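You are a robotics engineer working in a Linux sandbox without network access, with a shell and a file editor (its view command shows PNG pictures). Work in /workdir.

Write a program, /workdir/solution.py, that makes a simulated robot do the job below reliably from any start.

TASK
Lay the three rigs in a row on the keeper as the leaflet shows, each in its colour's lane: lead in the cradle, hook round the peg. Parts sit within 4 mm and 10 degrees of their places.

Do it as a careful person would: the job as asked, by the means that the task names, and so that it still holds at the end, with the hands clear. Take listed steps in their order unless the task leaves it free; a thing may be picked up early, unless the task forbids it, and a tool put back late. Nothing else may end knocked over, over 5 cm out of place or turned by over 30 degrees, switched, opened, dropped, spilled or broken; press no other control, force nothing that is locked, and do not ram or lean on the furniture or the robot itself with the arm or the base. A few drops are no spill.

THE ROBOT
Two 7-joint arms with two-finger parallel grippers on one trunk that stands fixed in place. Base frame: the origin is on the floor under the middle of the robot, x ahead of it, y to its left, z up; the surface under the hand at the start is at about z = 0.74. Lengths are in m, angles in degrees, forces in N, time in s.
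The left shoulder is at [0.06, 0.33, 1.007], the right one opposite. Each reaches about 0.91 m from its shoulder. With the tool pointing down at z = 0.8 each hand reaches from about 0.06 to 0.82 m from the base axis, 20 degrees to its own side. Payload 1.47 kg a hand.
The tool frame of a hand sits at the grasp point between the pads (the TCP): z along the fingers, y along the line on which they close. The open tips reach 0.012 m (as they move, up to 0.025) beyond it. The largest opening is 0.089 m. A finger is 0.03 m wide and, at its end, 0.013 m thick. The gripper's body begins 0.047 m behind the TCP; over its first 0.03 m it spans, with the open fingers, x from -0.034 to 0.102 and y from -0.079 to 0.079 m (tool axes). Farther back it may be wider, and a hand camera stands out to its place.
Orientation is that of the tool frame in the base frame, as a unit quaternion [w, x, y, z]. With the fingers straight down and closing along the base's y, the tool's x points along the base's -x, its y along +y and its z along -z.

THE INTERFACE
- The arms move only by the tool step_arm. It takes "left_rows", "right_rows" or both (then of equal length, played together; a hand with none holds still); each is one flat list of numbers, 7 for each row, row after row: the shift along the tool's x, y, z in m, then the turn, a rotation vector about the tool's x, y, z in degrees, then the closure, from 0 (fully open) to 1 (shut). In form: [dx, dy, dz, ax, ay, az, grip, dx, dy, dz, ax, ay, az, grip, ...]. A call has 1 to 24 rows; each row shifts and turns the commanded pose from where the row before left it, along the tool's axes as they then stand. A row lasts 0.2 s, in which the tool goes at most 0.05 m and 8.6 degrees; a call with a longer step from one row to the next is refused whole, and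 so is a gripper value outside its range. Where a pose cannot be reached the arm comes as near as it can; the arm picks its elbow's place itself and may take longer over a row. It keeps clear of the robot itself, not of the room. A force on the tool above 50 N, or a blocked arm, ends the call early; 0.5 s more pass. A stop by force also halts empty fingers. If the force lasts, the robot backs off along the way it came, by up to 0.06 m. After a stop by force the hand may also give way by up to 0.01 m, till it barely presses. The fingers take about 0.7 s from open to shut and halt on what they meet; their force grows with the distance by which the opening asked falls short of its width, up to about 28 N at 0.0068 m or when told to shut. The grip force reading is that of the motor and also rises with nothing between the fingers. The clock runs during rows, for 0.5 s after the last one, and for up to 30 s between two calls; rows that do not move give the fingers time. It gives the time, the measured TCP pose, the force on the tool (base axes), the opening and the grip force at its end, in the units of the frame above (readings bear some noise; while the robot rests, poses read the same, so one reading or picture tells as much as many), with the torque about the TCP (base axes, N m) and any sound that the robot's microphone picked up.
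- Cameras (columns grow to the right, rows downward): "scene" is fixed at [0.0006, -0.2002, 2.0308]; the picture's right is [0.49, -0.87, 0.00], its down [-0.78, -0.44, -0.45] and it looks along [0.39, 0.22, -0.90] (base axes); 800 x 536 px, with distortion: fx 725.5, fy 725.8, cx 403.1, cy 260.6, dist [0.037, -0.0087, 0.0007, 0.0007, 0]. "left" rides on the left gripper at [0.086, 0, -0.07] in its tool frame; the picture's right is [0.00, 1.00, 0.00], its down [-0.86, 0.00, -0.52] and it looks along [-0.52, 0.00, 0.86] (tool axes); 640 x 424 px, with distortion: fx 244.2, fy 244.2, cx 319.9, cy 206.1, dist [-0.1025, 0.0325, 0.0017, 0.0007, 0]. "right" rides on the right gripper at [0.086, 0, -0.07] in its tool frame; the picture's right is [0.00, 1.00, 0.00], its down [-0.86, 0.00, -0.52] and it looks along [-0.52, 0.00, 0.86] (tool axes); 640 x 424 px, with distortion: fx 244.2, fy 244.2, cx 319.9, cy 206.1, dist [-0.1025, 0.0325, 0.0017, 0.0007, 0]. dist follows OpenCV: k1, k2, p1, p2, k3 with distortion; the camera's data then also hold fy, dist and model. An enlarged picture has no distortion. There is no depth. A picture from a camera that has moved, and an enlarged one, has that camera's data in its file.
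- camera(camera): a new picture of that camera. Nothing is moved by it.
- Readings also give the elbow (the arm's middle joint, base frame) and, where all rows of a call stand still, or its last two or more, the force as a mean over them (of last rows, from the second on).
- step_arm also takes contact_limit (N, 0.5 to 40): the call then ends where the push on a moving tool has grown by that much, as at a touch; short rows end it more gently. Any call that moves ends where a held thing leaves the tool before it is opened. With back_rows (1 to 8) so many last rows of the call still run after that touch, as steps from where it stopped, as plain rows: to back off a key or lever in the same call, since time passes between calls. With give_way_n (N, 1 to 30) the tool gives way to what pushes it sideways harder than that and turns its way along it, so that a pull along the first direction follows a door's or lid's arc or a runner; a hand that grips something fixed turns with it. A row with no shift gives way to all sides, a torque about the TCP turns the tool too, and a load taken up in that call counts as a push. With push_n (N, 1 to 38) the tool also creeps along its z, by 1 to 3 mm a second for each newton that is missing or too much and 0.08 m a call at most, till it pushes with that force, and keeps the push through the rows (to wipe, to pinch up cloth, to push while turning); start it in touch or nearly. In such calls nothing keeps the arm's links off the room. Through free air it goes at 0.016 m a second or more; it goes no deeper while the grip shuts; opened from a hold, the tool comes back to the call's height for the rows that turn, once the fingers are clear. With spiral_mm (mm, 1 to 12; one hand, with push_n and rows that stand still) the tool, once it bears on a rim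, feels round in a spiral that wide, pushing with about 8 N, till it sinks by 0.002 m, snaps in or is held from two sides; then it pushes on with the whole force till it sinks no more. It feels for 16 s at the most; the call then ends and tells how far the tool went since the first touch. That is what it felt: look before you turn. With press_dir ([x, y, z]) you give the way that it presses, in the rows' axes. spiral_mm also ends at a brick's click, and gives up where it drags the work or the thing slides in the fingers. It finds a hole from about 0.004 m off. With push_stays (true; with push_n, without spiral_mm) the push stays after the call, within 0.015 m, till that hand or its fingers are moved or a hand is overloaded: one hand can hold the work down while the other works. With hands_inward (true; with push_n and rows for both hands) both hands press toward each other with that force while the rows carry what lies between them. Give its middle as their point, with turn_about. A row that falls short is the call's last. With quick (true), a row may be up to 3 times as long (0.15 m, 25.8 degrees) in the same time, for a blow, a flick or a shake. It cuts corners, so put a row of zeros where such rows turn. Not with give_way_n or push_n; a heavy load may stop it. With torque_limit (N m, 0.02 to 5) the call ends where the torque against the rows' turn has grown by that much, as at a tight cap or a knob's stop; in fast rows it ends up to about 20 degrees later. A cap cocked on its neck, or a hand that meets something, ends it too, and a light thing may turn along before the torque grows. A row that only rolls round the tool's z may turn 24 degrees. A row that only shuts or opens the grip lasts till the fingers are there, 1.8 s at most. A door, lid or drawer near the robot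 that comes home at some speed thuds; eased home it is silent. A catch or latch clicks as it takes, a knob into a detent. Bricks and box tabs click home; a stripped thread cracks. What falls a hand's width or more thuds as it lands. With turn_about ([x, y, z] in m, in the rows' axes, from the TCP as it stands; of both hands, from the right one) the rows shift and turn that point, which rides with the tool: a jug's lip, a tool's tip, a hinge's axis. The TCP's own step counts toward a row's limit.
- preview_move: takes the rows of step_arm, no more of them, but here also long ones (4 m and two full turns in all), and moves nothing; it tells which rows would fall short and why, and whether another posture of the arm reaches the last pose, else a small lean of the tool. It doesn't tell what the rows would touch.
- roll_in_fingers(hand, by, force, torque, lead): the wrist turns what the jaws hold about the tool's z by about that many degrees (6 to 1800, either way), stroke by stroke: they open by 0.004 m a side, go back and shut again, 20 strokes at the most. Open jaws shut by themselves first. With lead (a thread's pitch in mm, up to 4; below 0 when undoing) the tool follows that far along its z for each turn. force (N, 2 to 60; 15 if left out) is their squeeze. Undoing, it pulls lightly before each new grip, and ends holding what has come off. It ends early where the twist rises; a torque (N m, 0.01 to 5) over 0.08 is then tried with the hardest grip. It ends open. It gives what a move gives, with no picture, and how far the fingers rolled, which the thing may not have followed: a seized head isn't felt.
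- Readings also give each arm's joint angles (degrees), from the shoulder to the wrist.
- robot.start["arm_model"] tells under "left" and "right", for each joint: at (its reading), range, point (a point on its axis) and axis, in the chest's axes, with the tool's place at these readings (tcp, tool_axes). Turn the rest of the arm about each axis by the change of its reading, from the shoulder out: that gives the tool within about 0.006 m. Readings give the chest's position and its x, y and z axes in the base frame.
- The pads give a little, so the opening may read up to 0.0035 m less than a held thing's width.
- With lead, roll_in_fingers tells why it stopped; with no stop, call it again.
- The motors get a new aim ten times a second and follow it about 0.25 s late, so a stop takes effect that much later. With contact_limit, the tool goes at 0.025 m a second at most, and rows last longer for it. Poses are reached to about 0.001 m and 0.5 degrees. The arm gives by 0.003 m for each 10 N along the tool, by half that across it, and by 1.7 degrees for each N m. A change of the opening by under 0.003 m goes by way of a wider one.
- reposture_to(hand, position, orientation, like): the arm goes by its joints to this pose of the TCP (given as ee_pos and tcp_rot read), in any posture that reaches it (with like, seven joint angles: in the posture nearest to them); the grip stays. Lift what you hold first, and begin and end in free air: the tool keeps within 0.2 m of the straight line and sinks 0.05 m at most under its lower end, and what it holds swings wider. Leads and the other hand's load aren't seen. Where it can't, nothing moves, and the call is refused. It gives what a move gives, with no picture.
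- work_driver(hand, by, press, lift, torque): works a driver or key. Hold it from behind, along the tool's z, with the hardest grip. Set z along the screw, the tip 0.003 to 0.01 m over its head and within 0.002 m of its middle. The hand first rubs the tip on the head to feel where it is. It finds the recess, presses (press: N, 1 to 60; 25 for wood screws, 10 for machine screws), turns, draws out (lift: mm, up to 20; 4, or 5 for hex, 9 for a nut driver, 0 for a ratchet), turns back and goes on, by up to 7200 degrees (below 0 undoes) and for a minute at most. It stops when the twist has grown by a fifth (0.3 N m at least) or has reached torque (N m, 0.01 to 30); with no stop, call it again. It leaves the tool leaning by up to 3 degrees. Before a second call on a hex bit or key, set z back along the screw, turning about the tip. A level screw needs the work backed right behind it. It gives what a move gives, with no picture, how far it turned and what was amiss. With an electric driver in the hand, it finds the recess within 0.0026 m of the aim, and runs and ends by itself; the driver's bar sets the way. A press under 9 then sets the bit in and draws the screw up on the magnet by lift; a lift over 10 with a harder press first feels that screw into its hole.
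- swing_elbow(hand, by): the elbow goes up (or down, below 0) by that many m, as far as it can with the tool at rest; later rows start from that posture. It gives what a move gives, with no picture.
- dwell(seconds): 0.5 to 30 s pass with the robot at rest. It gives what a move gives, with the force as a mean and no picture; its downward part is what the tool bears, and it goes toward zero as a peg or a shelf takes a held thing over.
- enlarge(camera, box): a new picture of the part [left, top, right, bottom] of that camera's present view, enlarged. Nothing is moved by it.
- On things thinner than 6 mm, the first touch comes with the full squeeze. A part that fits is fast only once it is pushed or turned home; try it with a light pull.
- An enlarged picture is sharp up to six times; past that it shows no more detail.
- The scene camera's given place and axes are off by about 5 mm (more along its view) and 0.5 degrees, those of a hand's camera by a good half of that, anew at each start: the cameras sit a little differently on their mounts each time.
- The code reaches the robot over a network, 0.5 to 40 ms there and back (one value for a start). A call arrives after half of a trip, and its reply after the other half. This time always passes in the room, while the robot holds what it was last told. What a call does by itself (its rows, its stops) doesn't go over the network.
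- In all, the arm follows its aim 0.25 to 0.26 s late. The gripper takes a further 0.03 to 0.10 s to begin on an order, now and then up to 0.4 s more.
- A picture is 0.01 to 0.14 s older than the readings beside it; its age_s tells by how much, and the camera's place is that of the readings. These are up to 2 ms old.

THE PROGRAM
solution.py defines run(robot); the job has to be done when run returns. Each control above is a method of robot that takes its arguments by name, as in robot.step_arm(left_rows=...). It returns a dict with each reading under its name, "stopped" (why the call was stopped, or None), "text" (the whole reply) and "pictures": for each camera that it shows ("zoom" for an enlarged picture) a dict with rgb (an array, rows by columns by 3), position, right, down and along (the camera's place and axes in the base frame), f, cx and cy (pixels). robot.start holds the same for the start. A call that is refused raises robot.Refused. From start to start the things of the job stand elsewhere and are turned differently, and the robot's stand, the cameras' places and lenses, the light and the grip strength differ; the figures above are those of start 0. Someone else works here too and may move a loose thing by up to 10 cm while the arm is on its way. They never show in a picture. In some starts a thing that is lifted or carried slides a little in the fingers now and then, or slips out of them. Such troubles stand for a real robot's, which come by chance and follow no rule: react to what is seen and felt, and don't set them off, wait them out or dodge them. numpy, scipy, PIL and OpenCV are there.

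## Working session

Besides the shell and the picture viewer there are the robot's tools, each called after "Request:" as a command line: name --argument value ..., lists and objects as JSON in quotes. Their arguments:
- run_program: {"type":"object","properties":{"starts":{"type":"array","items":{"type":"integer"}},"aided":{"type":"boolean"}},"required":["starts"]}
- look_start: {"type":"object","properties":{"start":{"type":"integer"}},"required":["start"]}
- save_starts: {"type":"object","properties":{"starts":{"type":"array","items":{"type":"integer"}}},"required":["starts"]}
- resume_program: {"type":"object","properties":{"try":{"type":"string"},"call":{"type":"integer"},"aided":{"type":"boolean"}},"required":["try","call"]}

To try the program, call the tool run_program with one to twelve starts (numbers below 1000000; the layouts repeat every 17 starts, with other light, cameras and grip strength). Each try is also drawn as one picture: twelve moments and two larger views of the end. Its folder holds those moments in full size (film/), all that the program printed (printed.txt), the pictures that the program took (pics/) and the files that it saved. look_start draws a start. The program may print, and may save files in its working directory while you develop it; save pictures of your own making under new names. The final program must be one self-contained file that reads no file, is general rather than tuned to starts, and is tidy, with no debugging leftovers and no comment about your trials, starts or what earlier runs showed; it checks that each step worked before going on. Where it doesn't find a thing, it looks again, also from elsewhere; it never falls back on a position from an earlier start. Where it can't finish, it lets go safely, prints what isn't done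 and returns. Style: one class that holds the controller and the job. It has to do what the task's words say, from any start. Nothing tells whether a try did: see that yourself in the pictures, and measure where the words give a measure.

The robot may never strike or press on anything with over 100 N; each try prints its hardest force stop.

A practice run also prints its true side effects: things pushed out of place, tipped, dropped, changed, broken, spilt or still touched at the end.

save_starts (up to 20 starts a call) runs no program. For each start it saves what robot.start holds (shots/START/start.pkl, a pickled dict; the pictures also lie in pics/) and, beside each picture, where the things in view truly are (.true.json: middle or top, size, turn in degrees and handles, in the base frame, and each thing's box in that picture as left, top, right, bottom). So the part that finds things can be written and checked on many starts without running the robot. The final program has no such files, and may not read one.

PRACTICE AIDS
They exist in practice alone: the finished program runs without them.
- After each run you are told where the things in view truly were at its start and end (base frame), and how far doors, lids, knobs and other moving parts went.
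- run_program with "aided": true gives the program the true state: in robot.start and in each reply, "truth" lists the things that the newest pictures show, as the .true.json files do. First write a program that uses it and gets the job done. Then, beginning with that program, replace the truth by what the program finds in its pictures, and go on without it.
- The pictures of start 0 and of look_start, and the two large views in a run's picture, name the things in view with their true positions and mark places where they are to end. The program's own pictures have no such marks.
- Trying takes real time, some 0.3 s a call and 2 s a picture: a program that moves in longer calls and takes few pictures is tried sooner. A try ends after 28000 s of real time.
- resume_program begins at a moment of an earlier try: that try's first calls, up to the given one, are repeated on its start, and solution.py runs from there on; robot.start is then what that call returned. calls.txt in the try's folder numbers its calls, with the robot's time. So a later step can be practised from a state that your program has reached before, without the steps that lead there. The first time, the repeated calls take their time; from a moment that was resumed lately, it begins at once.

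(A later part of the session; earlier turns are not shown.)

View /workdir/pics/m1.png

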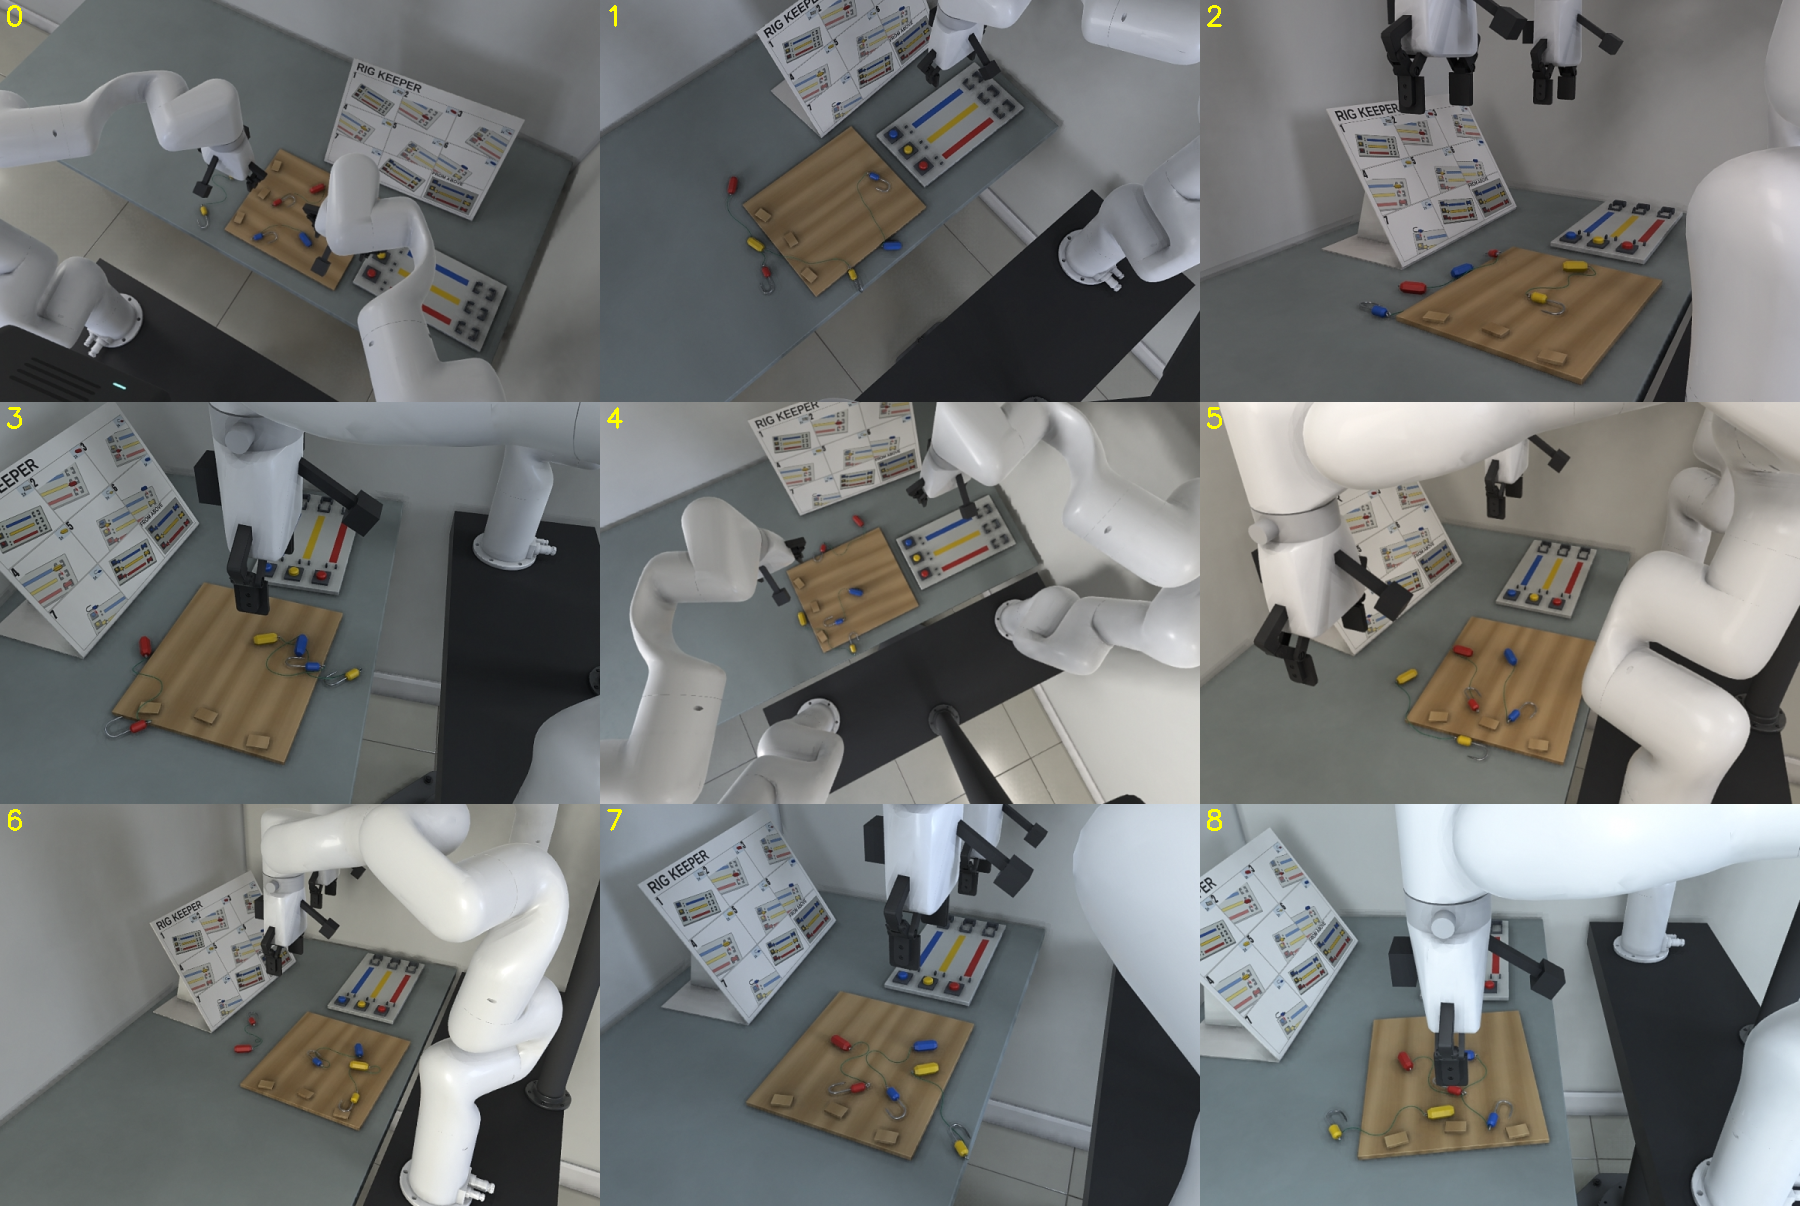

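View /workdir/pics/m2.png

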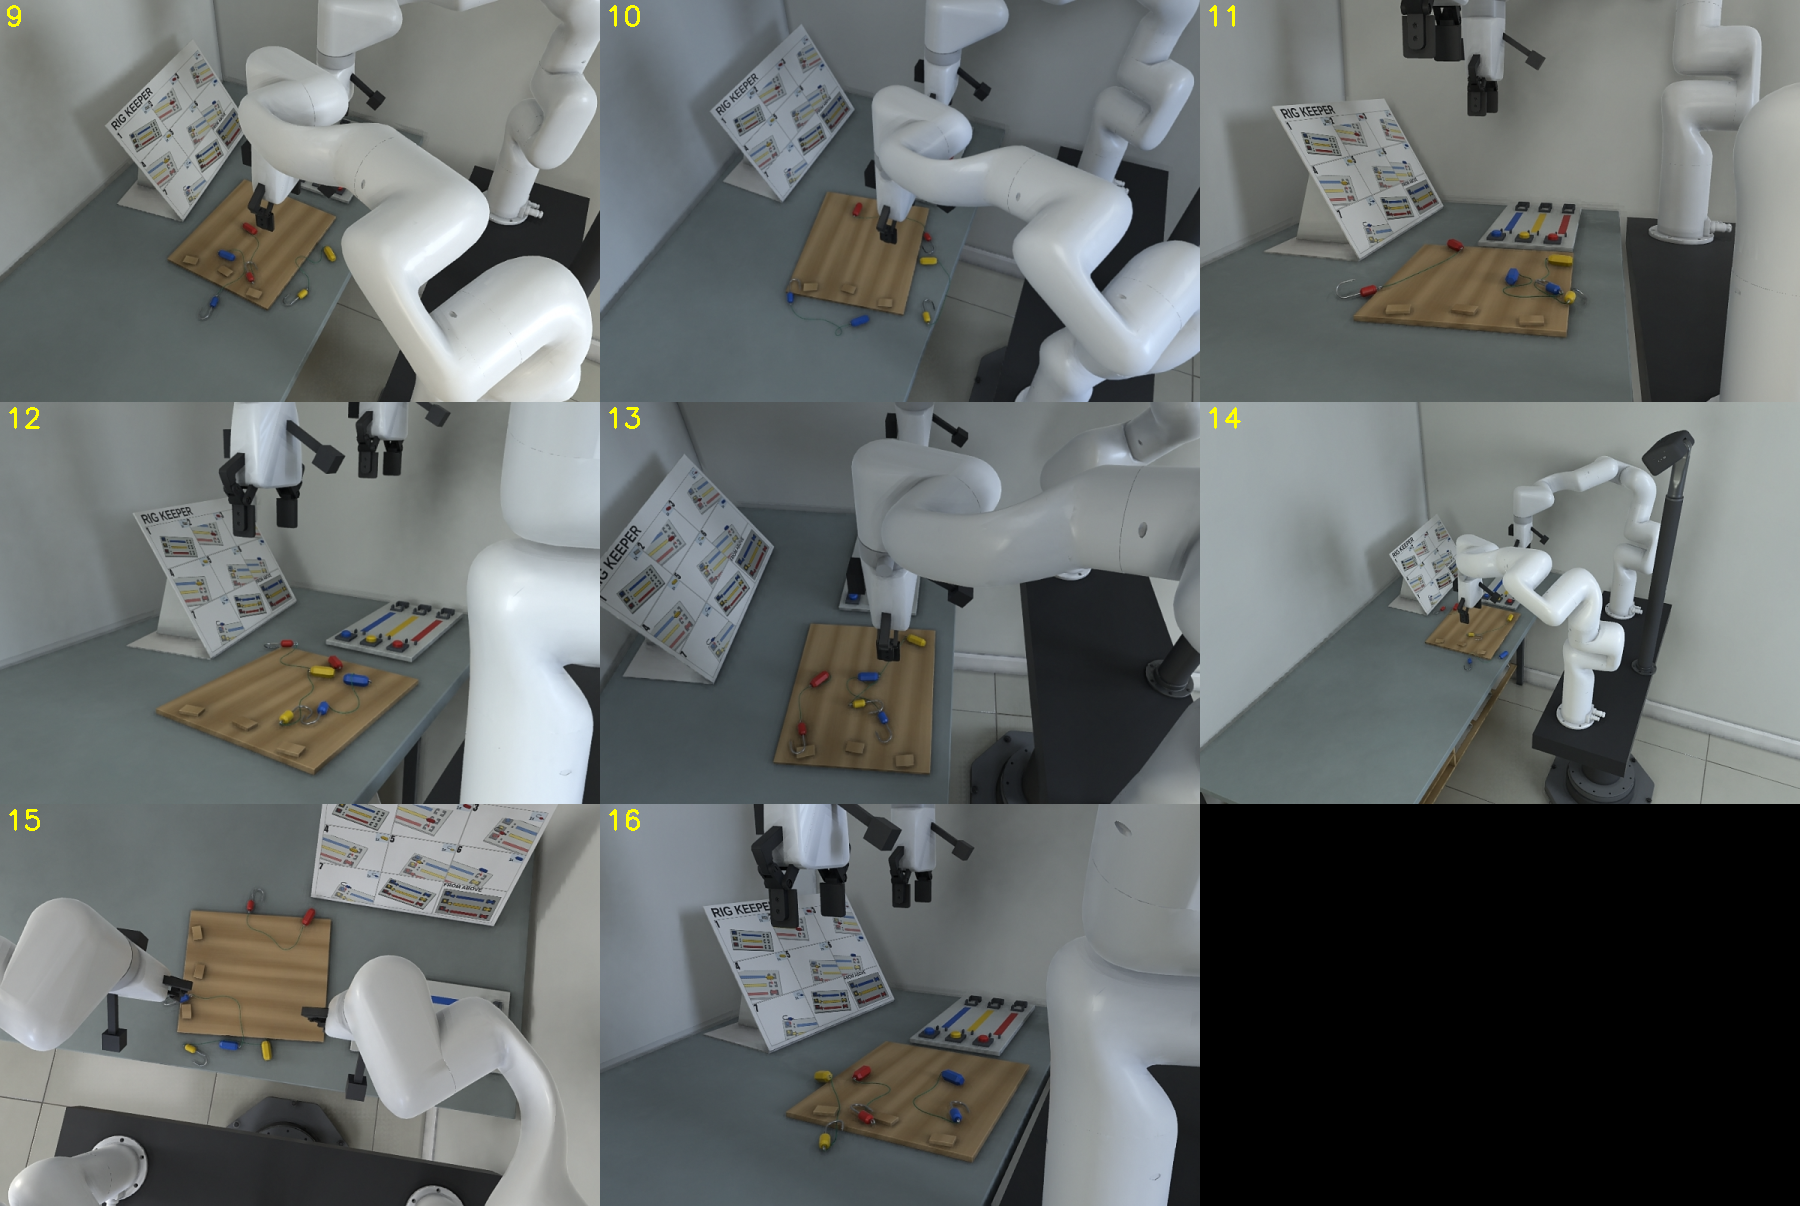

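```bash
cd /workdir; python3 -c "
import json,pickle
for i in range(17):
    T={}
    for c in ['scene','left','right']:
        for t in json.load(open(f'shots/{i}/pics/000_{c}.true.json'))['things']: T[t['name']]=t
    s=pickle.load(open(f'shots/{i}/start.pkl','rb'))
    print('==',i,s['left_ee_pos'],s['left_tcp_rot'],s['right_ee_pos'],s['right_tcp_rot'],s['chest position'],s['pictures']['left']['f'],s['pictures']['right']['f'], s['pictures']['right']['rgb'].shape)
    for n in sorted(T):
        t=T[n]
        if 'braid' in n: continue
        print('  ',n,t['centre'],t.get('size'),t.get('yaw'),t.get('tilt'),t.get('foot_top_z'))
"
```

```text
== 0 [0.4178, 0.1992, 1.0191] [0.001, -0.001, 1.0, 0.0] [0.3835, -0.079, 1.0568] [0.0, 0.0, 1.0, 0.0] [0.0001, -0.0, 1.007] 244.2 244.2 (424, 640, 3)
   blue beaded hook [0.408, 0.132, 0.754] [0.067, 0.033, 0.014] 141.0 13 [0.743, 0.764]
   blue lead weight [0.456, 0.037, 0.757] [0.045, 0.018, 0.016] 64.0 0 [0.749, 0.765]
   red beaded hook [0.518, 0.141, 0.754] [0.067, 0.033, 0.014] 152.0 13 [0.743, 0.764]
   red lead weight [0.601, 0.083, 0.757] [0.045, 0.018, 0.016] 146.0 0 [0.749, 0.765]
   rig keeper [0.51, -0.28, 0.753] [0.33, 0.18, 0.027] -90.0 0 [0.74, 0.767]
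   rig parts board [0.52, 0.075, 0.747] [0.32, 0.28, 0.015] -90.0 0 [0.74, 0.755]
   yellow beaded hook [0.383, 0.306, 0.745] [0.067, 0.033, 0.014] 51.0 13 [0.734, 0.755]
   yellow lead weight [0.532, 0.302, 0.748] [0.045, 0.018, 0.016] 0.0 0 [0.74, 0.756]
== 1 [0.4522, 0.6653, 0.9846] [0.0, 0.0, 1.0, 0.0] [0.5025, -0.2881, 1.0259] [0.0, 0.0, 1.0, 0.0] [0.0001, 0.0001, 1.0071] 244.2 244.2 (424, 640, 3)
   blue beaded hook [0.5, -0.087, 0.754] [0.067, 0.033, 0.014] 24.0 14 [0.743, 0.765]
   blue lead weight [0.362, -0.012, 0.748] [0.045, 0.018, 0.016] -128.0 0 [0.74, 0.756]
   red beaded hook [0.484, 0.247, 0.745] [0.067, 0.033, 0.014] -12.0 14 [0.734, 0.756]
   red lead weight [0.713, 0.177, 0.748] [0.045, 0.018, 0.016] -44.0 0 [0.74, 0.756]
   rig keeper [0.51, -0.33, 0.753] [0.33, 0.18, 0.027] -90.0 0 [0.74, 0.767]
   rig leaflet [0.796, -0.262, 0.873] [0.42, 0.193, 0.265] -85.0 0 [0.74, 1.005]
   rig parts board [0.52, 0.025, 0.747] [0.32, 0.28, 0.015] -90.0 0 [0.74, 0.755]
   yellow beaded hook [0.352, 0.096, 0.755] [0.067, 0.033, 0.014] -16.0 105 [0.732, 0.778]
   yellow lead weight [0.558, 0.215, 0.749] [0.045, 0.018, 0.016] 16.0 3 [0.739, 0.758]
== 2 [0.4336, 0.1616, 1.0517] [0.0, 0.0, 1.0, 0.0] [0.4301, -0.1707, 1.0328] [0.0, 0.0, 1.0, 0.0] [0.0001, -0.0, 1.007] 244.2 244.2 (424, 640, 3)
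   blue beaded hook [0.562, 0.144, 0.745] [0.067, 0.033, 0.014] 179.0 13 [0.734, 0.755]
   blue lead weight [0.525, -0.027, 0.748] [0.045, 0.018, 0.016] 74.0 60 [0.736, 0.76]
   red beaded hook [0.513, -0.115, 0.751] [0.067, 0.033, 0.014] 146.0 18 [0.733, 0.769]
   red lead weight [0.558, 0.07, 0.748] [0.045, 0.018, 0.016] -164.0 0 [0.74, 0.756]
   rig keeper [0.36, -0.38, 0.753] [0.33, 0.18, 0.027] -90.0 0 [0.74, 0.767]
   rig leaflet [0.719, -0.201, 0.873] [0.42, 0.193, 0.265] -90.0 0 [0.74, 1.005]
   rig parts board [0.372, 0.002, 0.747] [0.32, 0.28, 0.015] -93.0 0 [0.74, 0.755]
   yellow beaded hook [0.35, 0.03, 0.754] [0.067, 0.033, 0.014] -2.0 14 [0.743, 0.765]
   yellow lead weight [0.357, -0.115, 0.757] [0.045, 0.018, 0.016] 31.0 0 [0.749, 0.765]
== 3 [0.3926, 0.2445, 1.0875] [0.0, 0.0, 1.0, 0.0] [0.4798, -0.1821, 0.9859] [0.0, 0.0, 1.0, 0.0] [0.0001, -0.0, 1.007] 244.2 244.2 (424, 640, 3)
   blue beaded hook [0.392, 0.073, 0.754] [0.067, 0.033, 0.014] -169.0 13 [0.743, 0.764]
   blue lead weight [0.407, 0.037, 0.758] [0.045, 0.018, 0.016] 93.0 3 [0.749, 0.767]
   red beaded hook [0.622, 0.249, 0.753] [0.067, 0.033, 0.014] -145.0 54 [0.73, 0.777]
   red lead weight [0.668, 0.096, 0.748] [0.045, 0.018, 0.016] -60.0 60 [0.736, 0.76]
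   rig keeper [0.46, -0.28, 0.753] [0.33, 0.18, 0.027] -90.0 0 [0.74, 0.767]
   rig leaflet [0.834, -0.081, 0.873] [0.42, 0.193, 0.265] -96.0 0 [0.74, 1.005]
   rig parts board [0.506, 0.083, 0.747] [0.32, 0.28, 0.015] -95.0 0 [0.74, 0.755]
   yellow beaded hook [0.328, 0.077, 0.745] [0.067, 0.033, 0.014] -132.0 13 [0.734, 0.755]
   yellow lead weight [0.467, 0.038, 0.757] [0.045, 0.018, 0.016] 24.0 0 [0.749, 0.765]
== 4 [0.4248, 0.1832, 1.039] [0.0, 0.0, 1.0, -0.001] [0.4097, -0.2152, 1.0715] [0.0, 0.0, 1.0, 0.0] [0.0, 0.0001, 1.0069] 244.2 244.2 (424, 640, 3)
   blue beaded hook [0.303, 0.165, 0.754] [0.067, 0.033, 0.014] -94.0 14 [0.743, 0.765]
   blue lead weight [0.354, 0.071, 0.758] [0.045, 0.018, 0.016] -131.0 4 [0.749, 0.767]
   red beaded hook [0.52, 0.117, 0.749] [0.067, 0.033, 0.014] -33.0 9 [0.736, 0.761]
   red lead weight [0.555, -0.035, 0.748] [0.045, 0.018, 0.016] 16.0 0 [0.74, 0.756]
   rig keeper [0.36, -0.28, 0.753] [0.33, 0.18, 0.027] -90.0 0 [0.74, 0.767]
   rig leaflet [0.735, -0.094, 0.873] [0.42, 0.193, 0.265] -95.0 0 [0.74, 1.005]
   rig parts board [0.37, 0.075, 0.747] [0.32, 0.28, 0.015] -90.0 0 [0.74, 0.755]
   yellow beaded hook [0.214, 0.14, 0.749] [0.067, 0.033, 0.014] 173.0 5 [0.739, 0.759]
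   yellow lead weight [0.349, 0.251, 0.748] [0.045, 0.018, 0.016] -8.0 0 [0.74, 0.756]
== 5 [0.4517, 0.3848, 1.0435] [0.001, 0.0, 1.0, 0.0] [0.3886, -0.0474, 1.056] [0.0, 0.0, 1.0, 0.0] [0.0001, 0.0002, 1.007] 244.2 244.2 (424, 640, 3)
   blue beaded hook [0.287, 0.153, 0.754] [0.067, 0.033, 0.014] 73.0 13 [0.743, 0.764]
   blue lead weight [0.354, 0.017, 0.758] [0.045, 0.018, 0.016] 129.0 8 [0.748, 0.767]
   red beaded hook [0.378, 0.147, 0.754] [0.067, 0.033, 0.014] 139.0 13 [0.743, 0.764]
   red lead weight [0.451, 0.034, 0.757] [0.045, 0.018, 0.016] 177.0 0 [0.749, 0.765]
   rig keeper [0.36, -0.33, 0.753] [0.33, 0.18, 0.027] -90.0 0 [0.74, 0.767]
   rig leaflet [0.722, -0.117, 0.873] [0.42, 0.193, 0.265] -98.0 0 [0.74, 1.005]
   rig parts board [0.339, 0.065, 0.747] [0.32, 0.28, 0.015] -89.0 0 [0.74, 0.755]
   yellow beaded hook [0.349, 0.243, 0.745] [0.067, 0.033, 0.014] 1.0 13 [0.734, 0.755]
   yellow lead weight [0.526, 0.132, 0.748] [0.045, 0.018, 0.016] -119.0 0 [0.74, 0.756]
== 6 [0.4353, 0.1569, 1.0282] [0.0, 0.0, 1.0, 0.0] [0.5226, -0.2498, 0.9942] [0.0, 0.0, 1.0, 0.0] [0.0001, -0.0001, 1.007] 244.2 244.2 (424, 640, 3)
   blue beaded hook [0.385, 0.104, 0.754] [0.067, 0.033, 0.014] 151.0 11 [0.744, 0.764]
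   blue lead weight [0.306, 0.041, 0.757] [0.045, 0.018, 0.016] -64.0 0 [0.749, 0.765]
   red beaded hook [0.6, 0.012, 0.745] [0.067, 0.033, 0.014] 135.0 14 [0.734, 0.756]
   red lead weight [0.559, 0.136, 0.748] [0.045, 0.018, 0.016] 29.0 0 [0.74, 0.756]
   rig keeper [0.36, -0.28, 0.753] [0.33, 0.18, 0.027] -90.0 0 [0.74, 0.767]
   rig leaflet [0.747, -0.111, 0.873] [0.42, 0.193, 0.265] -95.0 0 [0.74, 1.005]
   rig parts board [0.357, 0.096, 0.747] [0.32, 0.28, 0.015] -93.0 0 [0.74, 0.755]
   yellow beaded hook [0.269, 0.207, 0.756] [0.067, 0.033, 0.014] -86.0 0 [0.749, 0.763]
   yellow lead weight [0.285, 0.093, 0.758] [0.045, 0.018, 0.016] 11.0 1 [0.75, 0.766]
== 7 [0.406, 0.2222, 1.0878] [0.001, -0.001, 1.0, 0.0] [0.4371, -0.1517, 0.9959] [0.0, 0.0, 1.0, 0.0] [-0.0001, -0.0, 1.007] 244.2 244.2 (424, 640, 3)
   blue beaded hook [0.464, 0.178, 0.754] [0.067, 0.033, 0.014] -36.0 13 [0.743, 0.764]
   blue lead weight [0.46, 0.04, 0.757] [0.045, 0.018, 0.016] -151.0 0 [0.749, 0.765]
   red beaded hook [0.541, 0.171, 0.754] [0.067, 0.033, 0.014] -140.0 13 [0.743, 0.764]
   red lead weight [0.596, 0.085, 0.757] [0.045, 0.018, 0.016] -20.0 0 [0.749, 0.765]
   rig keeper [0.51, -0.28, 0.753] [0.33, 0.18, 0.027] -90.0 0 [0.74, 0.767]
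   rig parts board [0.539, 0.097, 0.747] [0.32, 0.28, 0.015] -91.0 0 [0.74, 0.755]
   yellow beaded hook [0.342, 0.203, 0.745] [0.067, 0.033, 0.014] 134.0 13 [0.734, 0.755]
   yellow lead weight [0.439, 0.095, 0.757] [0.045, 0.018, 0.016] -145.0 0 [0.749, 0.765]
== 8 [0.4334, 0.3414, 1.0183] [0.0, 0.0, 1.0, 0.0] [0.3904, -0.0289, 1.0822] [0.0, 0.0, 1.0, 0.0] [-0.0001, 0.0002, 1.0071] 244.2 244.2 (424, 640, 3)
   blue beaded hook [0.385, 0.203, 0.754] [0.067, 0.033, 0.014] 77.0 13 [0.743, 0.764]
   blue lead weight [0.449, 0.069, 0.757] [0.045, 0.018, 0.016] 4.0 0 [0.749, 0.765]
   red beaded hook [0.467, 0.138, 0.754] [0.067, 0.033, 0.014] 157.0 13 [0.743, 0.764]
   red lead weight [0.547, 0.087, 0.757] [0.045, 0.018, 0.016] -61.0 0 [0.749, 0.765]
   rig keeper [0.46, -0.28, 0.753] [0.33, 0.18, 0.027] -90.0 0 [0.74, 0.767]
   rig parts board [0.47, 0.101, 0.747] [0.32, 0.28, 0.015] -83.0 0 [0.74, 0.755]
   yellow beaded hook [0.632, 0.215, 0.745] [0.067, 0.033, 0.014] 125.0 13 [0.734, 0.755]
   yellow lead weight [0.479, 0.2, 0.757] [0.045, 0.018, 0.016] -168.0 0 [0.749, 0.765]
== 9 [0.4093, 0.2164, 1.0876] [0.0, 0.0, 1.0, 0.0] [0.4503, -0.1063, 1.0348] [0.0, 0.0, 1.0, 0.0] [-0.0001, -0.0001, 1.0069] 244.2 244.2 (424, 640, 3)
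   blue beaded hook [0.57, 0.263, 0.745] [0.067, 0.033, 0.014] -77.0 13 [0.734, 0.755]
   blue lead weight [0.607, 0.132, 0.757] [0.045, 0.018, 0.016] 180.0 0 [0.749, 0.765]
   red beaded hook [0.527, 0.146, 0.754] [0.067, 0.033, 0.014] 140.0 13 [0.743, 0.764]
   red lead weight [0.601, 0.033, 0.757] [0.045, 0.018, 0.016] 166.0 0 [0.749, 0.765]
   rig keeper [0.51, -0.33, 0.753] [0.33, 0.18, 0.027] -90.0 0 [0.74, 0.767]
   rig parts board [0.579, 0.045, 0.747] [0.32, 0.28, 0.015] -94.0 0 [0.74, 0.755]
   yellow beaded hook [0.413, 0.154, 0.745] [0.067, 0.033, 0.014] -108.0 13 [0.734, 0.755]
   yellow lead weight [0.395, 0.012, 0.748] [0.045, 0.018, 0.016] 139.0 0 [0.74, 0.756]
== 10 [0.418, 0.1985, 1.0569] [0.0, 0.0, 1.0, 0.0] [0.4443, -0.1295, 1.0465] [0.0, 0.0, 1.0, 0.0] [-0.0001, -0.0, 1.007] 244.2 244.2 (424, 640, 3)
   blue beaded hook [0.656, 0.255, 0.75] [0.067, 0.033, 0.014] 121.0 9 [0.737, 0.762]
   blue lead weight [0.486, 0.271, 0.748] [0.045, 0.018, 0.016] -139.0 0 [0.74, 0.756]
   red beaded hook [0.416, 0.01, 0.745] [0.067, 0.033, 0.014] -45.0 13 [0.734, 0.755]
   red lead weight [0.616, -0.017, 0.757] [0.045, 0.018, 0.016] -86.0 0 [0.749, 0.765]
   rig keeper [0.51, -0.28, 0.753] [0.33, 0.18, 0.027] -90.0 0 [0.74, 0.767]
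   rig parts board [0.561, 0.082, 0.747] [0.32, 0.28, 0.015] -82.0 0 [0.74, 0.755]
   yellow beaded hook [0.347, 0.192, 0.745] [0.067, 0.033, 0.014] 122.0 14 [0.734, 0.756]
   yellow lead weight [0.39, 0.063, 0.748] [0.045, 0.018, 0.016] 22.0 0 [0.74, 0.756]
== 11 [0.4042, 0.2254, 1.0867] [0.0, 0.0, 1.0, 0.0] [0.4368, -0.1529, 1.005] [0.0, 0.0, 1.0, 0.0] [0.0, -0.0001, 1.0071] 244.2 244.2 (424, 640, 3)
   blue beaded hook [0.289, 0.038, 0.754] [0.067, 0.033, 0.014] 140.0 13 [0.743, 0.764]
   blue lead weight [0.352, 0.016, 0.757] [0.045, 0.018, 0.016] 92.0 0 [0.749, 0.765]
   red beaded hook [0.567, 0.1, 0.753] [0.067, 0.033, 0.014] -155.0 49 [0.729, 0.776]
   red lead weight [0.479, -0.115, 0.757] [0.045, 0.018, 0.016] -43.0 0 [0.749, 0.765]
   rig keeper [0.36, -0.33, 0.753] [0.33, 0.18, 0.027] -90.0 0 [0.74, 0.767]
   rig leaflet [0.716, -0.256, 0.873] [0.42, 0.193, 0.265] -93.0 0 [0.74, 1.005]
   rig parts board [0.401, 0.018, 0.747] [0.32, 0.28, 0.015] -88.0 0 [0.74, 0.755]
   yellow beaded hook [0.25, 0.07, 0.75] [0.067, 0.033, 0.014] 86.0 34 [0.734, 0.766]
   yellow lead weight [0.287, -0.073, 0.757] [0.045, 0.018, 0.016] 174.0 0 [0.749, 0.765]
== 12 [0.4202, 0.194, 1.0257] [0.0, 0.0, 1.0, 0.0] [0.3827, -0.083, 1.0862] [0.0, 0.0, 1.0, 0.0] [0.0, 0.0001, 1.0071] 244.2 244.2 (424, 640, 3)
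   blue beaded hook [0.36, 0.166, 0.754] [0.067, 0.033, 0.014] -72.0 13 [0.743, 0.764]
   blue lead weight [0.355, 0.038, 0.757] [0.045, 0.018, 0.016] 14.0 0 [0.749, 0.765]
   red beaded hook [0.562, -0.046, 0.75] [0.067, 0.033, 0.014] -146.0 38 [0.735, 0.766]
   red lead weight [0.418, -0.006, 0.757] [0.045, 0.018, 0.016] -41.0 0 [0.749, 0.765]
   rig keeper [0.41, -0.28, 0.753] [0.33, 0.18, 0.027] -90.0 0 [0.74, 0.767]
   rig parts board [0.425, 0.117, 0.747] [0.32, 0.28, 0.015] -93.0 0 [0.74, 0.755]
   yellow beaded hook [0.377, 0.189, 0.754] [0.067, 0.033, 0.014] 96.0 13 [0.743, 0.764]
   yellow lead weight [0.422, 0.039, 0.757] [0.045, 0.018, 0.016] -164.0 0 [0.749, 0.765]
== 13 [0.4358, 0.1561, 1.0324] [0.0, 0.0, 1.0, 0.0] [0.4453, -0.2947, 1.0066] [0.0, 0.0, 1.0, 0.0] [-0.0001, 0.0001, 1.007] 244.2 244.2 (424, 640, 3)
   blue beaded hook [0.461, 0.17, 0.754] [0.067, 0.033, 0.014] -57.0 13 [0.743, 0.764]
   blue lead weight [0.499, 0.068, 0.757] [0.045, 0.018, 0.016] 8.0 6 [0.748, 0.766]
   red beaded hook [0.61, 0.208, 0.756] [0.067, 0.033, 0.014] -67.0 0 [0.749, 0.763]
   red lead weight [0.6, 0.086, 0.758] [0.045, 0.018, 0.016] -127.0 3 [0.749, 0.767]
   rig keeper [0.51, -0.28, 0.753] [0.33, 0.18, 0.027] -90.0 0 [0.74, 0.767]
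   rig parts board [0.509, 0.092, 0.747] [0.32, 0.28, 0.015] -88.0 0 [0.74, 0.755]
   yellow beaded hook [0.495, 0.135, 0.756] [0.067, 0.033, 0.014] 17.0 1 [0.748, 0.763]
   yellow lead weight [0.415, -0.034, 0.757] [0.045, 0.018, 0.016] 159.0 0 [0.749, 0.765]
== 14 [0.4691, 0.2556, 0.999] [0.0, -0.001, 1.0, 0.0] [0.4635, -0.2154, 0.9895] [0.0, 0.0, 1.0, 0.0] [0.0002, -0.0001, 1.007] 244.2 244.2 (424, 640, 3)
   blue beaded hook [0.502, 0.235, 0.745] [0.067, 0.033, 0.014] -58.0 13 [0.734, 0.755]
   blue lead weight [0.399, 0.141, 0.748] [0.045, 0.018, 0.016] -107.0 0 [0.74, 0.756]
   red beaded hook [0.77, -0.038, 0.745] [0.067, 0.033, 0.014] -97.0 13 [0.734, 0.755]
   red lead weight [0.706, -0.073, 0.757] [0.045, 0.018, 0.016] 99.0 0 [0.749, 0.765]
   rig keeper [0.56, -0.33, 0.753] [0.33, 0.18, 0.027] -90.0 0 [0.74, 0.767]
   rig parts board [0.576, 0.021, 0.747] [0.32, 0.28, 0.015] -89.0 0 [0.74, 0.755]
   yellow beaded hook [0.546, 0.086, 0.754] [0.067, 0.033, 0.014] 20.0 13 [0.743, 0.764]
   yellow lead weight [0.462, -0.081, 0.757] [0.045, 0.018, 0.016] -85.0 0 [0.749, 0.765]
== 15 [0.3954, 0.2402, 1.046] [0.0, 0.0, 1.0, 0.0] [0.3805, -0.0928, 1.0634] [0.0, 0.0, 1.0, 0.0] [-0.0002, -0.0001, 1.007] 244.2 244.2 (424, 640, 3)
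   blue beaded hook [0.427, 0.276, 0.75] [0.067, 0.033, 0.014] -58.0 38 [0.735, 0.766]
   blue lead weight [0.342, 0.144, 0.748] [0.045, 0.018, 0.016] 92.0 120 [0.736, 0.76]
   red beaded hook [0.676, 0.145, 0.745] [0.067, 0.033, 0.014] -180.0 9 [0.733, 0.757]
   red lead weight [0.651, 0.019, 0.757] [0.045, 0.018, 0.016] -20.0 0 [0.749, 0.765]
   rig keeper [0.46, -0.28, 0.753] [0.33, 0.18, 0.027] -90.0 0 [0.74, 0.767]
   rig parts board [0.505, 0.115, 0.747] [0.32, 0.28, 0.015] -85.0 0 [0.74, 0.755]
   yellow beaded hook [0.31, 0.218, 0.745] [0.067, 0.033, 0.014] 73.0 13 [0.734, 0.755]
   yellow lead weight [0.345, 0.064, 0.749] [0.045, 0.018, 0.016] -163.0 2 [0.74, 0.757]
== 16 [0.3975, 0.2372, 1.0457] [0.0, -0.001, 1.0, 0.0] [0.4381, -0.1498, 1.0251] [0.0, 0.0, 1.0, 0.0] [-0.0, -0.0002, 1.0072] 244.2 244.2 (424, 640, 3)
   blue beaded hook [0.261, 0.09, 0.754] [0.067, 0.033, 0.014] 121.0 13 [0.743, 0.764]
   blue lead weight [0.31, -0.012, 0.757] [0.045, 0.018, 0.016] 156.0 0 [0.749, 0.765]
   red beaded hook [0.381, 0.148, 0.754] [0.067, 0.033, 0.014] 153.0 11 [0.744, 0.764]
   red lead weight [0.448, 0.037, 0.757] [0.045, 0.018, 0.016] -93.0 0 [0.749, 0.765]
   rig keeper [0.36, -0.33, 0.753] [0.33, 0.18, 0.027] -90.0 0 [0.74, 0.767]
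   rig leaflet [0.731, -0.232, 0.873] [0.42, 0.193, 0.265] -99.0 0 [0.74, 1.005]
   rig parts board [0.351, 0.023, 0.747] [0.32, 0.28, 0.015] -91.0 0 [0.74, 0.755]
   yellow beaded hook [0.398, 0.21, 0.75] [0.067, 0.033, 0.014] 120.0 15 [0.738, 0.761]
   yellow lead weight [0.503, 0.062, 0.753] [0.045, 0.018, 0.016] -27.0 20 [0.737, 0.769]
```

Request:
look_start --start 1

```text
clock: 0.0
left_ee_pos: [0.4522, 0.6653, 0.9846]
left_tcp_rot: [0.0, 0.0, 1.0, 0.0]
left_contact_force: [0.1, 0.1, 0.9]
left_ft_torque: [0.02, 0.0, 0.0]
left_width: 0.0891
left_finger_force: 0.0
left_joint angles: [-37.1, 8.2, -3.6, 104.0, 0.6, 67.7, 139.1]
left_elbow: [0.1328, 0.3888, 1.2854]
right_ee_pos: [0.5025, -0.2881, 1.0259]
right_tcp_rot: [0.0, 0.0, 1.0, 0.0]
right_contact_force: [0.2, 0.6, 1.2]
right_ft_torque: [-0.01, -0.05, 0.01]
right_width: 0.089
right_finger_force: 0.0
right_joint angles: [71.7, -14.4, -60.1, 114.2, -13.0, 73.5, -163.9]
right_elbow: [0.0837, -0.3908, 1.2957]
chest position: [0.0001, 0.0001, 1.0071]
chest axes: [[1.0, 0.0004, 0.0], [-0.0004, 1.0, 0.0], [0.0, 0.0, 1.0]]
pictures: runs/002_start1/pics/000_scene.png, runs/002_start1/pics/000_right.png, runs/002_start1/pics/000_left.png
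```

View /workdir/runs/002_start1/pics/000_scene.png

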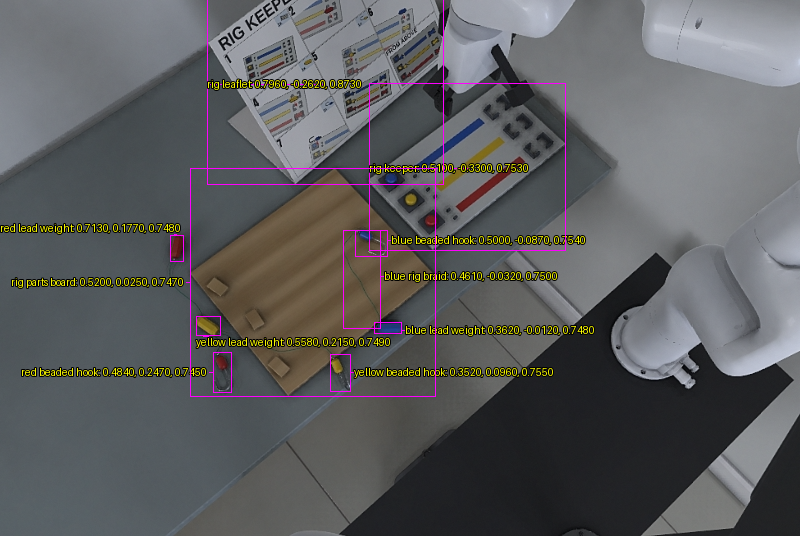

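```bash
cd /workdir; mkdir -p dev; cat > dev/base.py <<'EOF'
import numpy as np, cv2, pickle
from scipy.spatial.transform import Rotation as Rot

def qrot(q): return Rot.from_quat([q[1],q[2],q[3],q[0]]).as_matrix()
DOWN=np.diag([-1.,1.,-1.])
def Rz(a): return Rot.from_euler('z',a,degrees=True).as_matrix()
def Ry(a): return Rot.from_euler('y',a,degrees=True).as_matrix()
def Rx(a): return Rot.from_euler('x',a,degrees=True).as_matrix()
class B:
    def __init__(s,robot):
        s.r=robot; s.last=robot.start; s.grip={'left':0.,'right':0.}
        s.cmd={h:s.pose(h) for h in s.grip}; s.n=0
    def pose(s,h): return np.array(s.last[h+'_ee_pos']),qrot(s.last[h+'_tcp_rot'])
    def rows(s,h,p,R,g=None,step=0.045,ang=8):
        p0,R0=s.cmd[h]; p=np.array(p,float)
        rv=Rot.from_matrix(R0.T@R).as_rotvec(degrees=True)
        n=max(1,int(np.ceil(max(np.linalg.norm(p-p0)/step,np.linalg.norm(rv)/ang))))
        out=[];Rc=R0
        g=s.grip[h] if g is None else g
        for i in range(n):
            out.append(list(Rc.T@(p-p0)/n)+list(rv/n)+[g]); Rc=Rc@Rot.from_rotvec(rv/n,degrees=True).as_matrix()
        return out
    def move(s,h,p,R,g=None,step=0.045,ang=8,**kw):
        rows=s.rows(h,p,R,g,step,ang)
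        if g is not None: s.grip[h]=g
        for i in range(0,len(rows),24):
            s.last=s.r.step_arm(**{h+'_rows':[float(v) for r in rows[i:i+24] for v in r]},**kw)
            if s.last['stopped']: print('stopped',s.last['stopped']); break
        s.cmd[h]=(np.array(p,float),R)
        pp,RR=s.pose(h)
        if np.linalg.norm(pp-p)>0.003: print('short',h,pp,p); s.cmd[h]=(pp,RR)
        return s.last
    def snap(s,cam,name,box=None):
        r=s.r.camera(camera=cam) if box is None else s.r.enlarge(camera=cam,box=box)
        pic=list(r['pictures'].values())[0]
        cv2.imwrite(name+'.png',pic['rgb'][...,::-1]); pickle.dump(r,open(name+'.pkl','wb'))
        return pic
EOF
cat dev/base.py > solution.py; cat >> solution.py <<'EOF'
def run(robot):
    b=B(robot)
    r=b.move('right',[0.55,-0.26,1.05],Ry(-25)@DOWN)
    print(r['text']); print(r.keys(), r['pictures'].keys())
    b.snap('right','leaf')
    b.snap('right','leafz',[170,60,470,260])
    b.snap('scene','leafs',[190,0,450,190])
    b.move('right',[0.53,-0.33,0.93],Ry(15)@DOWN)
    b.snap('right','keeper')
    b.move('right',[0.51,-0.43,0.83],DOWN)
    b.snap('right','cradle')
    b.snap('right','cradlez',[200,80,440,240])
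    b.move('right',[0.51,-0.21,0.83],DOWN)
    b.snap('right','peg')
    b.snap('right','pegz',[200,80,440,240])
    b.move('right',[0.50,-0.087,0.82],DOWN)
    b.snap('right','hook')
    b.snap('right','hookz',[240,120,400,230])
    b.move('right',[0.362,-0.012,0.82],DOWN)
    b.snap('right','lead')
    b.snap('right','leadz',[240,120,400,230])
EOF
```

```text
(no output)
```

Request:
run_program --starts '[1]' --aided true

```text
start 1: the program ran to its end; ended at 9 s after 18 calls; force stops 0; side effects: none; picture: runs/003_start1/film.png
truly, at the start (base frame, m): red beaded hook middle [0.484, 0.247, 0.745], turned -12.0 degrees; red lead weight middle [0.713, 0.177, 0.748], turned -44.0 degrees; yellow beaded hook middle [0.352, 0.096, 0.755], turned -16.0 degrees; yellow lead weight middle [0.558, 0.215, 0.749], turned 16.0 degrees; blue beaded hook middle [0.5, -0.087, 0.754], turned 24.0 degrees; blue lead weight middle [0.362, -0.012, 0.748], turned -128.0 degrees; rig keeper middle [0.51, -0.33, 0.753], turned -90.0 degrees; rig leaflet middle [0.796, -0.262, 0.873], turned -85.0 degrees; blue rig braid middle [0.461, -0.032, 0.75]; rig parts board middle [0.52, 0.025, 0.747], turned -90.0 degrees
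truly, at the end (base frame, m): red beaded hook middle [0.484, 0.246, 0.745], turned -32.0 degrees; red lead weight middle [0.713, 0.177, 0.748], turned -44.0 degrees; yellow beaded hook middle [0.352, 0.096, 0.755], turned -16.0 degrees; yellow lead weight middle [0.558, 0.215, 0.749], turned 16.0 degrees; blue beaded hook middle [0.5, -0.087, 0.754], turned 24.0 degrees; blue lead weight middle [0.362, -0.012, 0.748], turned -128.0 degrees; blue rig braid middle [0.461, -0.032, 0.75]; rig parts board middle [0.52, 0.025, 0.747], turned -90.0 degrees; yellow rig braid middle [0.46, 0.15, 0.749]; red rig braid middle [0.608, 0.215, 0.742]; rig keeper middle [0.51, -0.33, 0.753], turned -90.0 degrees
clock: 1.4
left_ee_pos: [0.4525, 0.665, 0.9846]
left_tcp_rot: [0.0, 0.0, 1.0, 0.0]
left_contact_force: [0.2, -0.1, 0.3]
left_ft_torque: [0.02, 0.02, -0.04]
left_width: 0.0891
left_finger_force: 0.1
left_joint angles: [-37.1, 8.2, -3.6, 104.0, 0.6, 67.7, 139.1]
left_elbow: [0.1328, 0.3888, 1.2854]
right_ee_pos: [0.5487, -0.2598, 1.0503]
right_tcp_rot: [0.214, 0.001, 0.977, -0.002]
right_contact_force: [0.0, 0.5, 0.1]
right_ft_torque: [0.01, -0.03, 0.01]
right_width: 0.089
right_finger_force: 0.0
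right_joint angles: [63.8, -22.6, -47.9, 125.8, -31.0, 48.8, -148.8]
right_elbow: [0.0604, -0.4184, 1.2918]
right joints allow a turn about the tool's z of: [340.0, -40.0]
chest position: [0.0001, 0.0001, 1.0071]
chest axes: [[1.0, 0.0, 0.0], [0.0, 1.0, 0.0], [0.0, 0.0, 1.0]]
dict_keys(['stopped', 'text', 'clock', 'left_ee_pos', 'left_tcp_rot', 'left_contact_force', 'left_ft_torque', 'left_width', 'left_finger_force', 'left_joint angles', 'left_elbow', 'right_ee_pos', 'right_tcp_rot', 'right_contact_force', 'right_ft_torque', 'right_width', 'right_finger_force', 'right_joint angles', 'right_elbow', "right joints allow a turn about the tool's z of", 'chest position', 'chest axes', 'truth', 'pictures']) dict_keys([])
stopped stopped in row 3 (right hand): the arm was blocked (forearm on something outside); the commanded pose is now the measured one
short right [ 0.5239 -0.3514  0.9059] [0.51, -0.43, 0.83]
```

```bash
cd /workdir; ls -R runs/003_start1 | head -80; cat runs/003_start1/calls.txt | cut -c1-300
```

```text
runs/003_start1:
calls.txt
cradle.pkl
cradle.png
cradlez.pkl
cradlez.png
film
film.png
hook.pkl
hook.png
hookz.pkl
hookz.png
keeper.pkl
keeper.png
lead.pkl
lead.png
leadz.pkl
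leadz.png
leaf.pkl
leaf.png
leafs.pkl
leafs.png
leafz.pkl
leafz.png
peg.pkl
peg.png
pegz.pkl
pegz.png
pics
printed.txt
solution.py

runs/003_start1/film:
00_0s.png
01_0s.png
02_0s.png
03_6s.png
04_6s.png
05_6s.png
06_6s.png
07_6s.png
08_6s.png
09_9s.png
10_9s.png
11_9s.png

runs/003_start1/pics:
000_left.json
000_left.png
000_right.json
000_right.png
000_scene.json
000_scene.png
002_right.json
002_right.png
003_zoom.json
003_zoom.png
004_zoom.json
004_zoom.png
006_right.json
006_right.png
008_right.json
008_right.png
009_zoom.json
009_zoom.png
012_right.json
012_right.png
013_zoom.json
013_zoom.png
015_right.json
015_right.png
016_zoom.json
016_zoom.png
018_right.json
018_right.png
019_zoom.json
019_zoom.png
1 1.4 s step_arm
2 1.4 s camera
3 1.5 s enlarge
4 1.6 s enlarge
5 3.5 s step_arm
6 3.5 s camera
7 4.5 s step_arm
8 4.5 s camera
9 4.6 s enlarge
10 6.0 s step_arm
11 6.0 s camera
12 6.1 s enlarge
13 7.3 s step_arm
14 7.3 s camera
15 7.3 s enlarge
16 8.6 s step_arm
17 8.7 s camera
18 8.7 s enlarge
```

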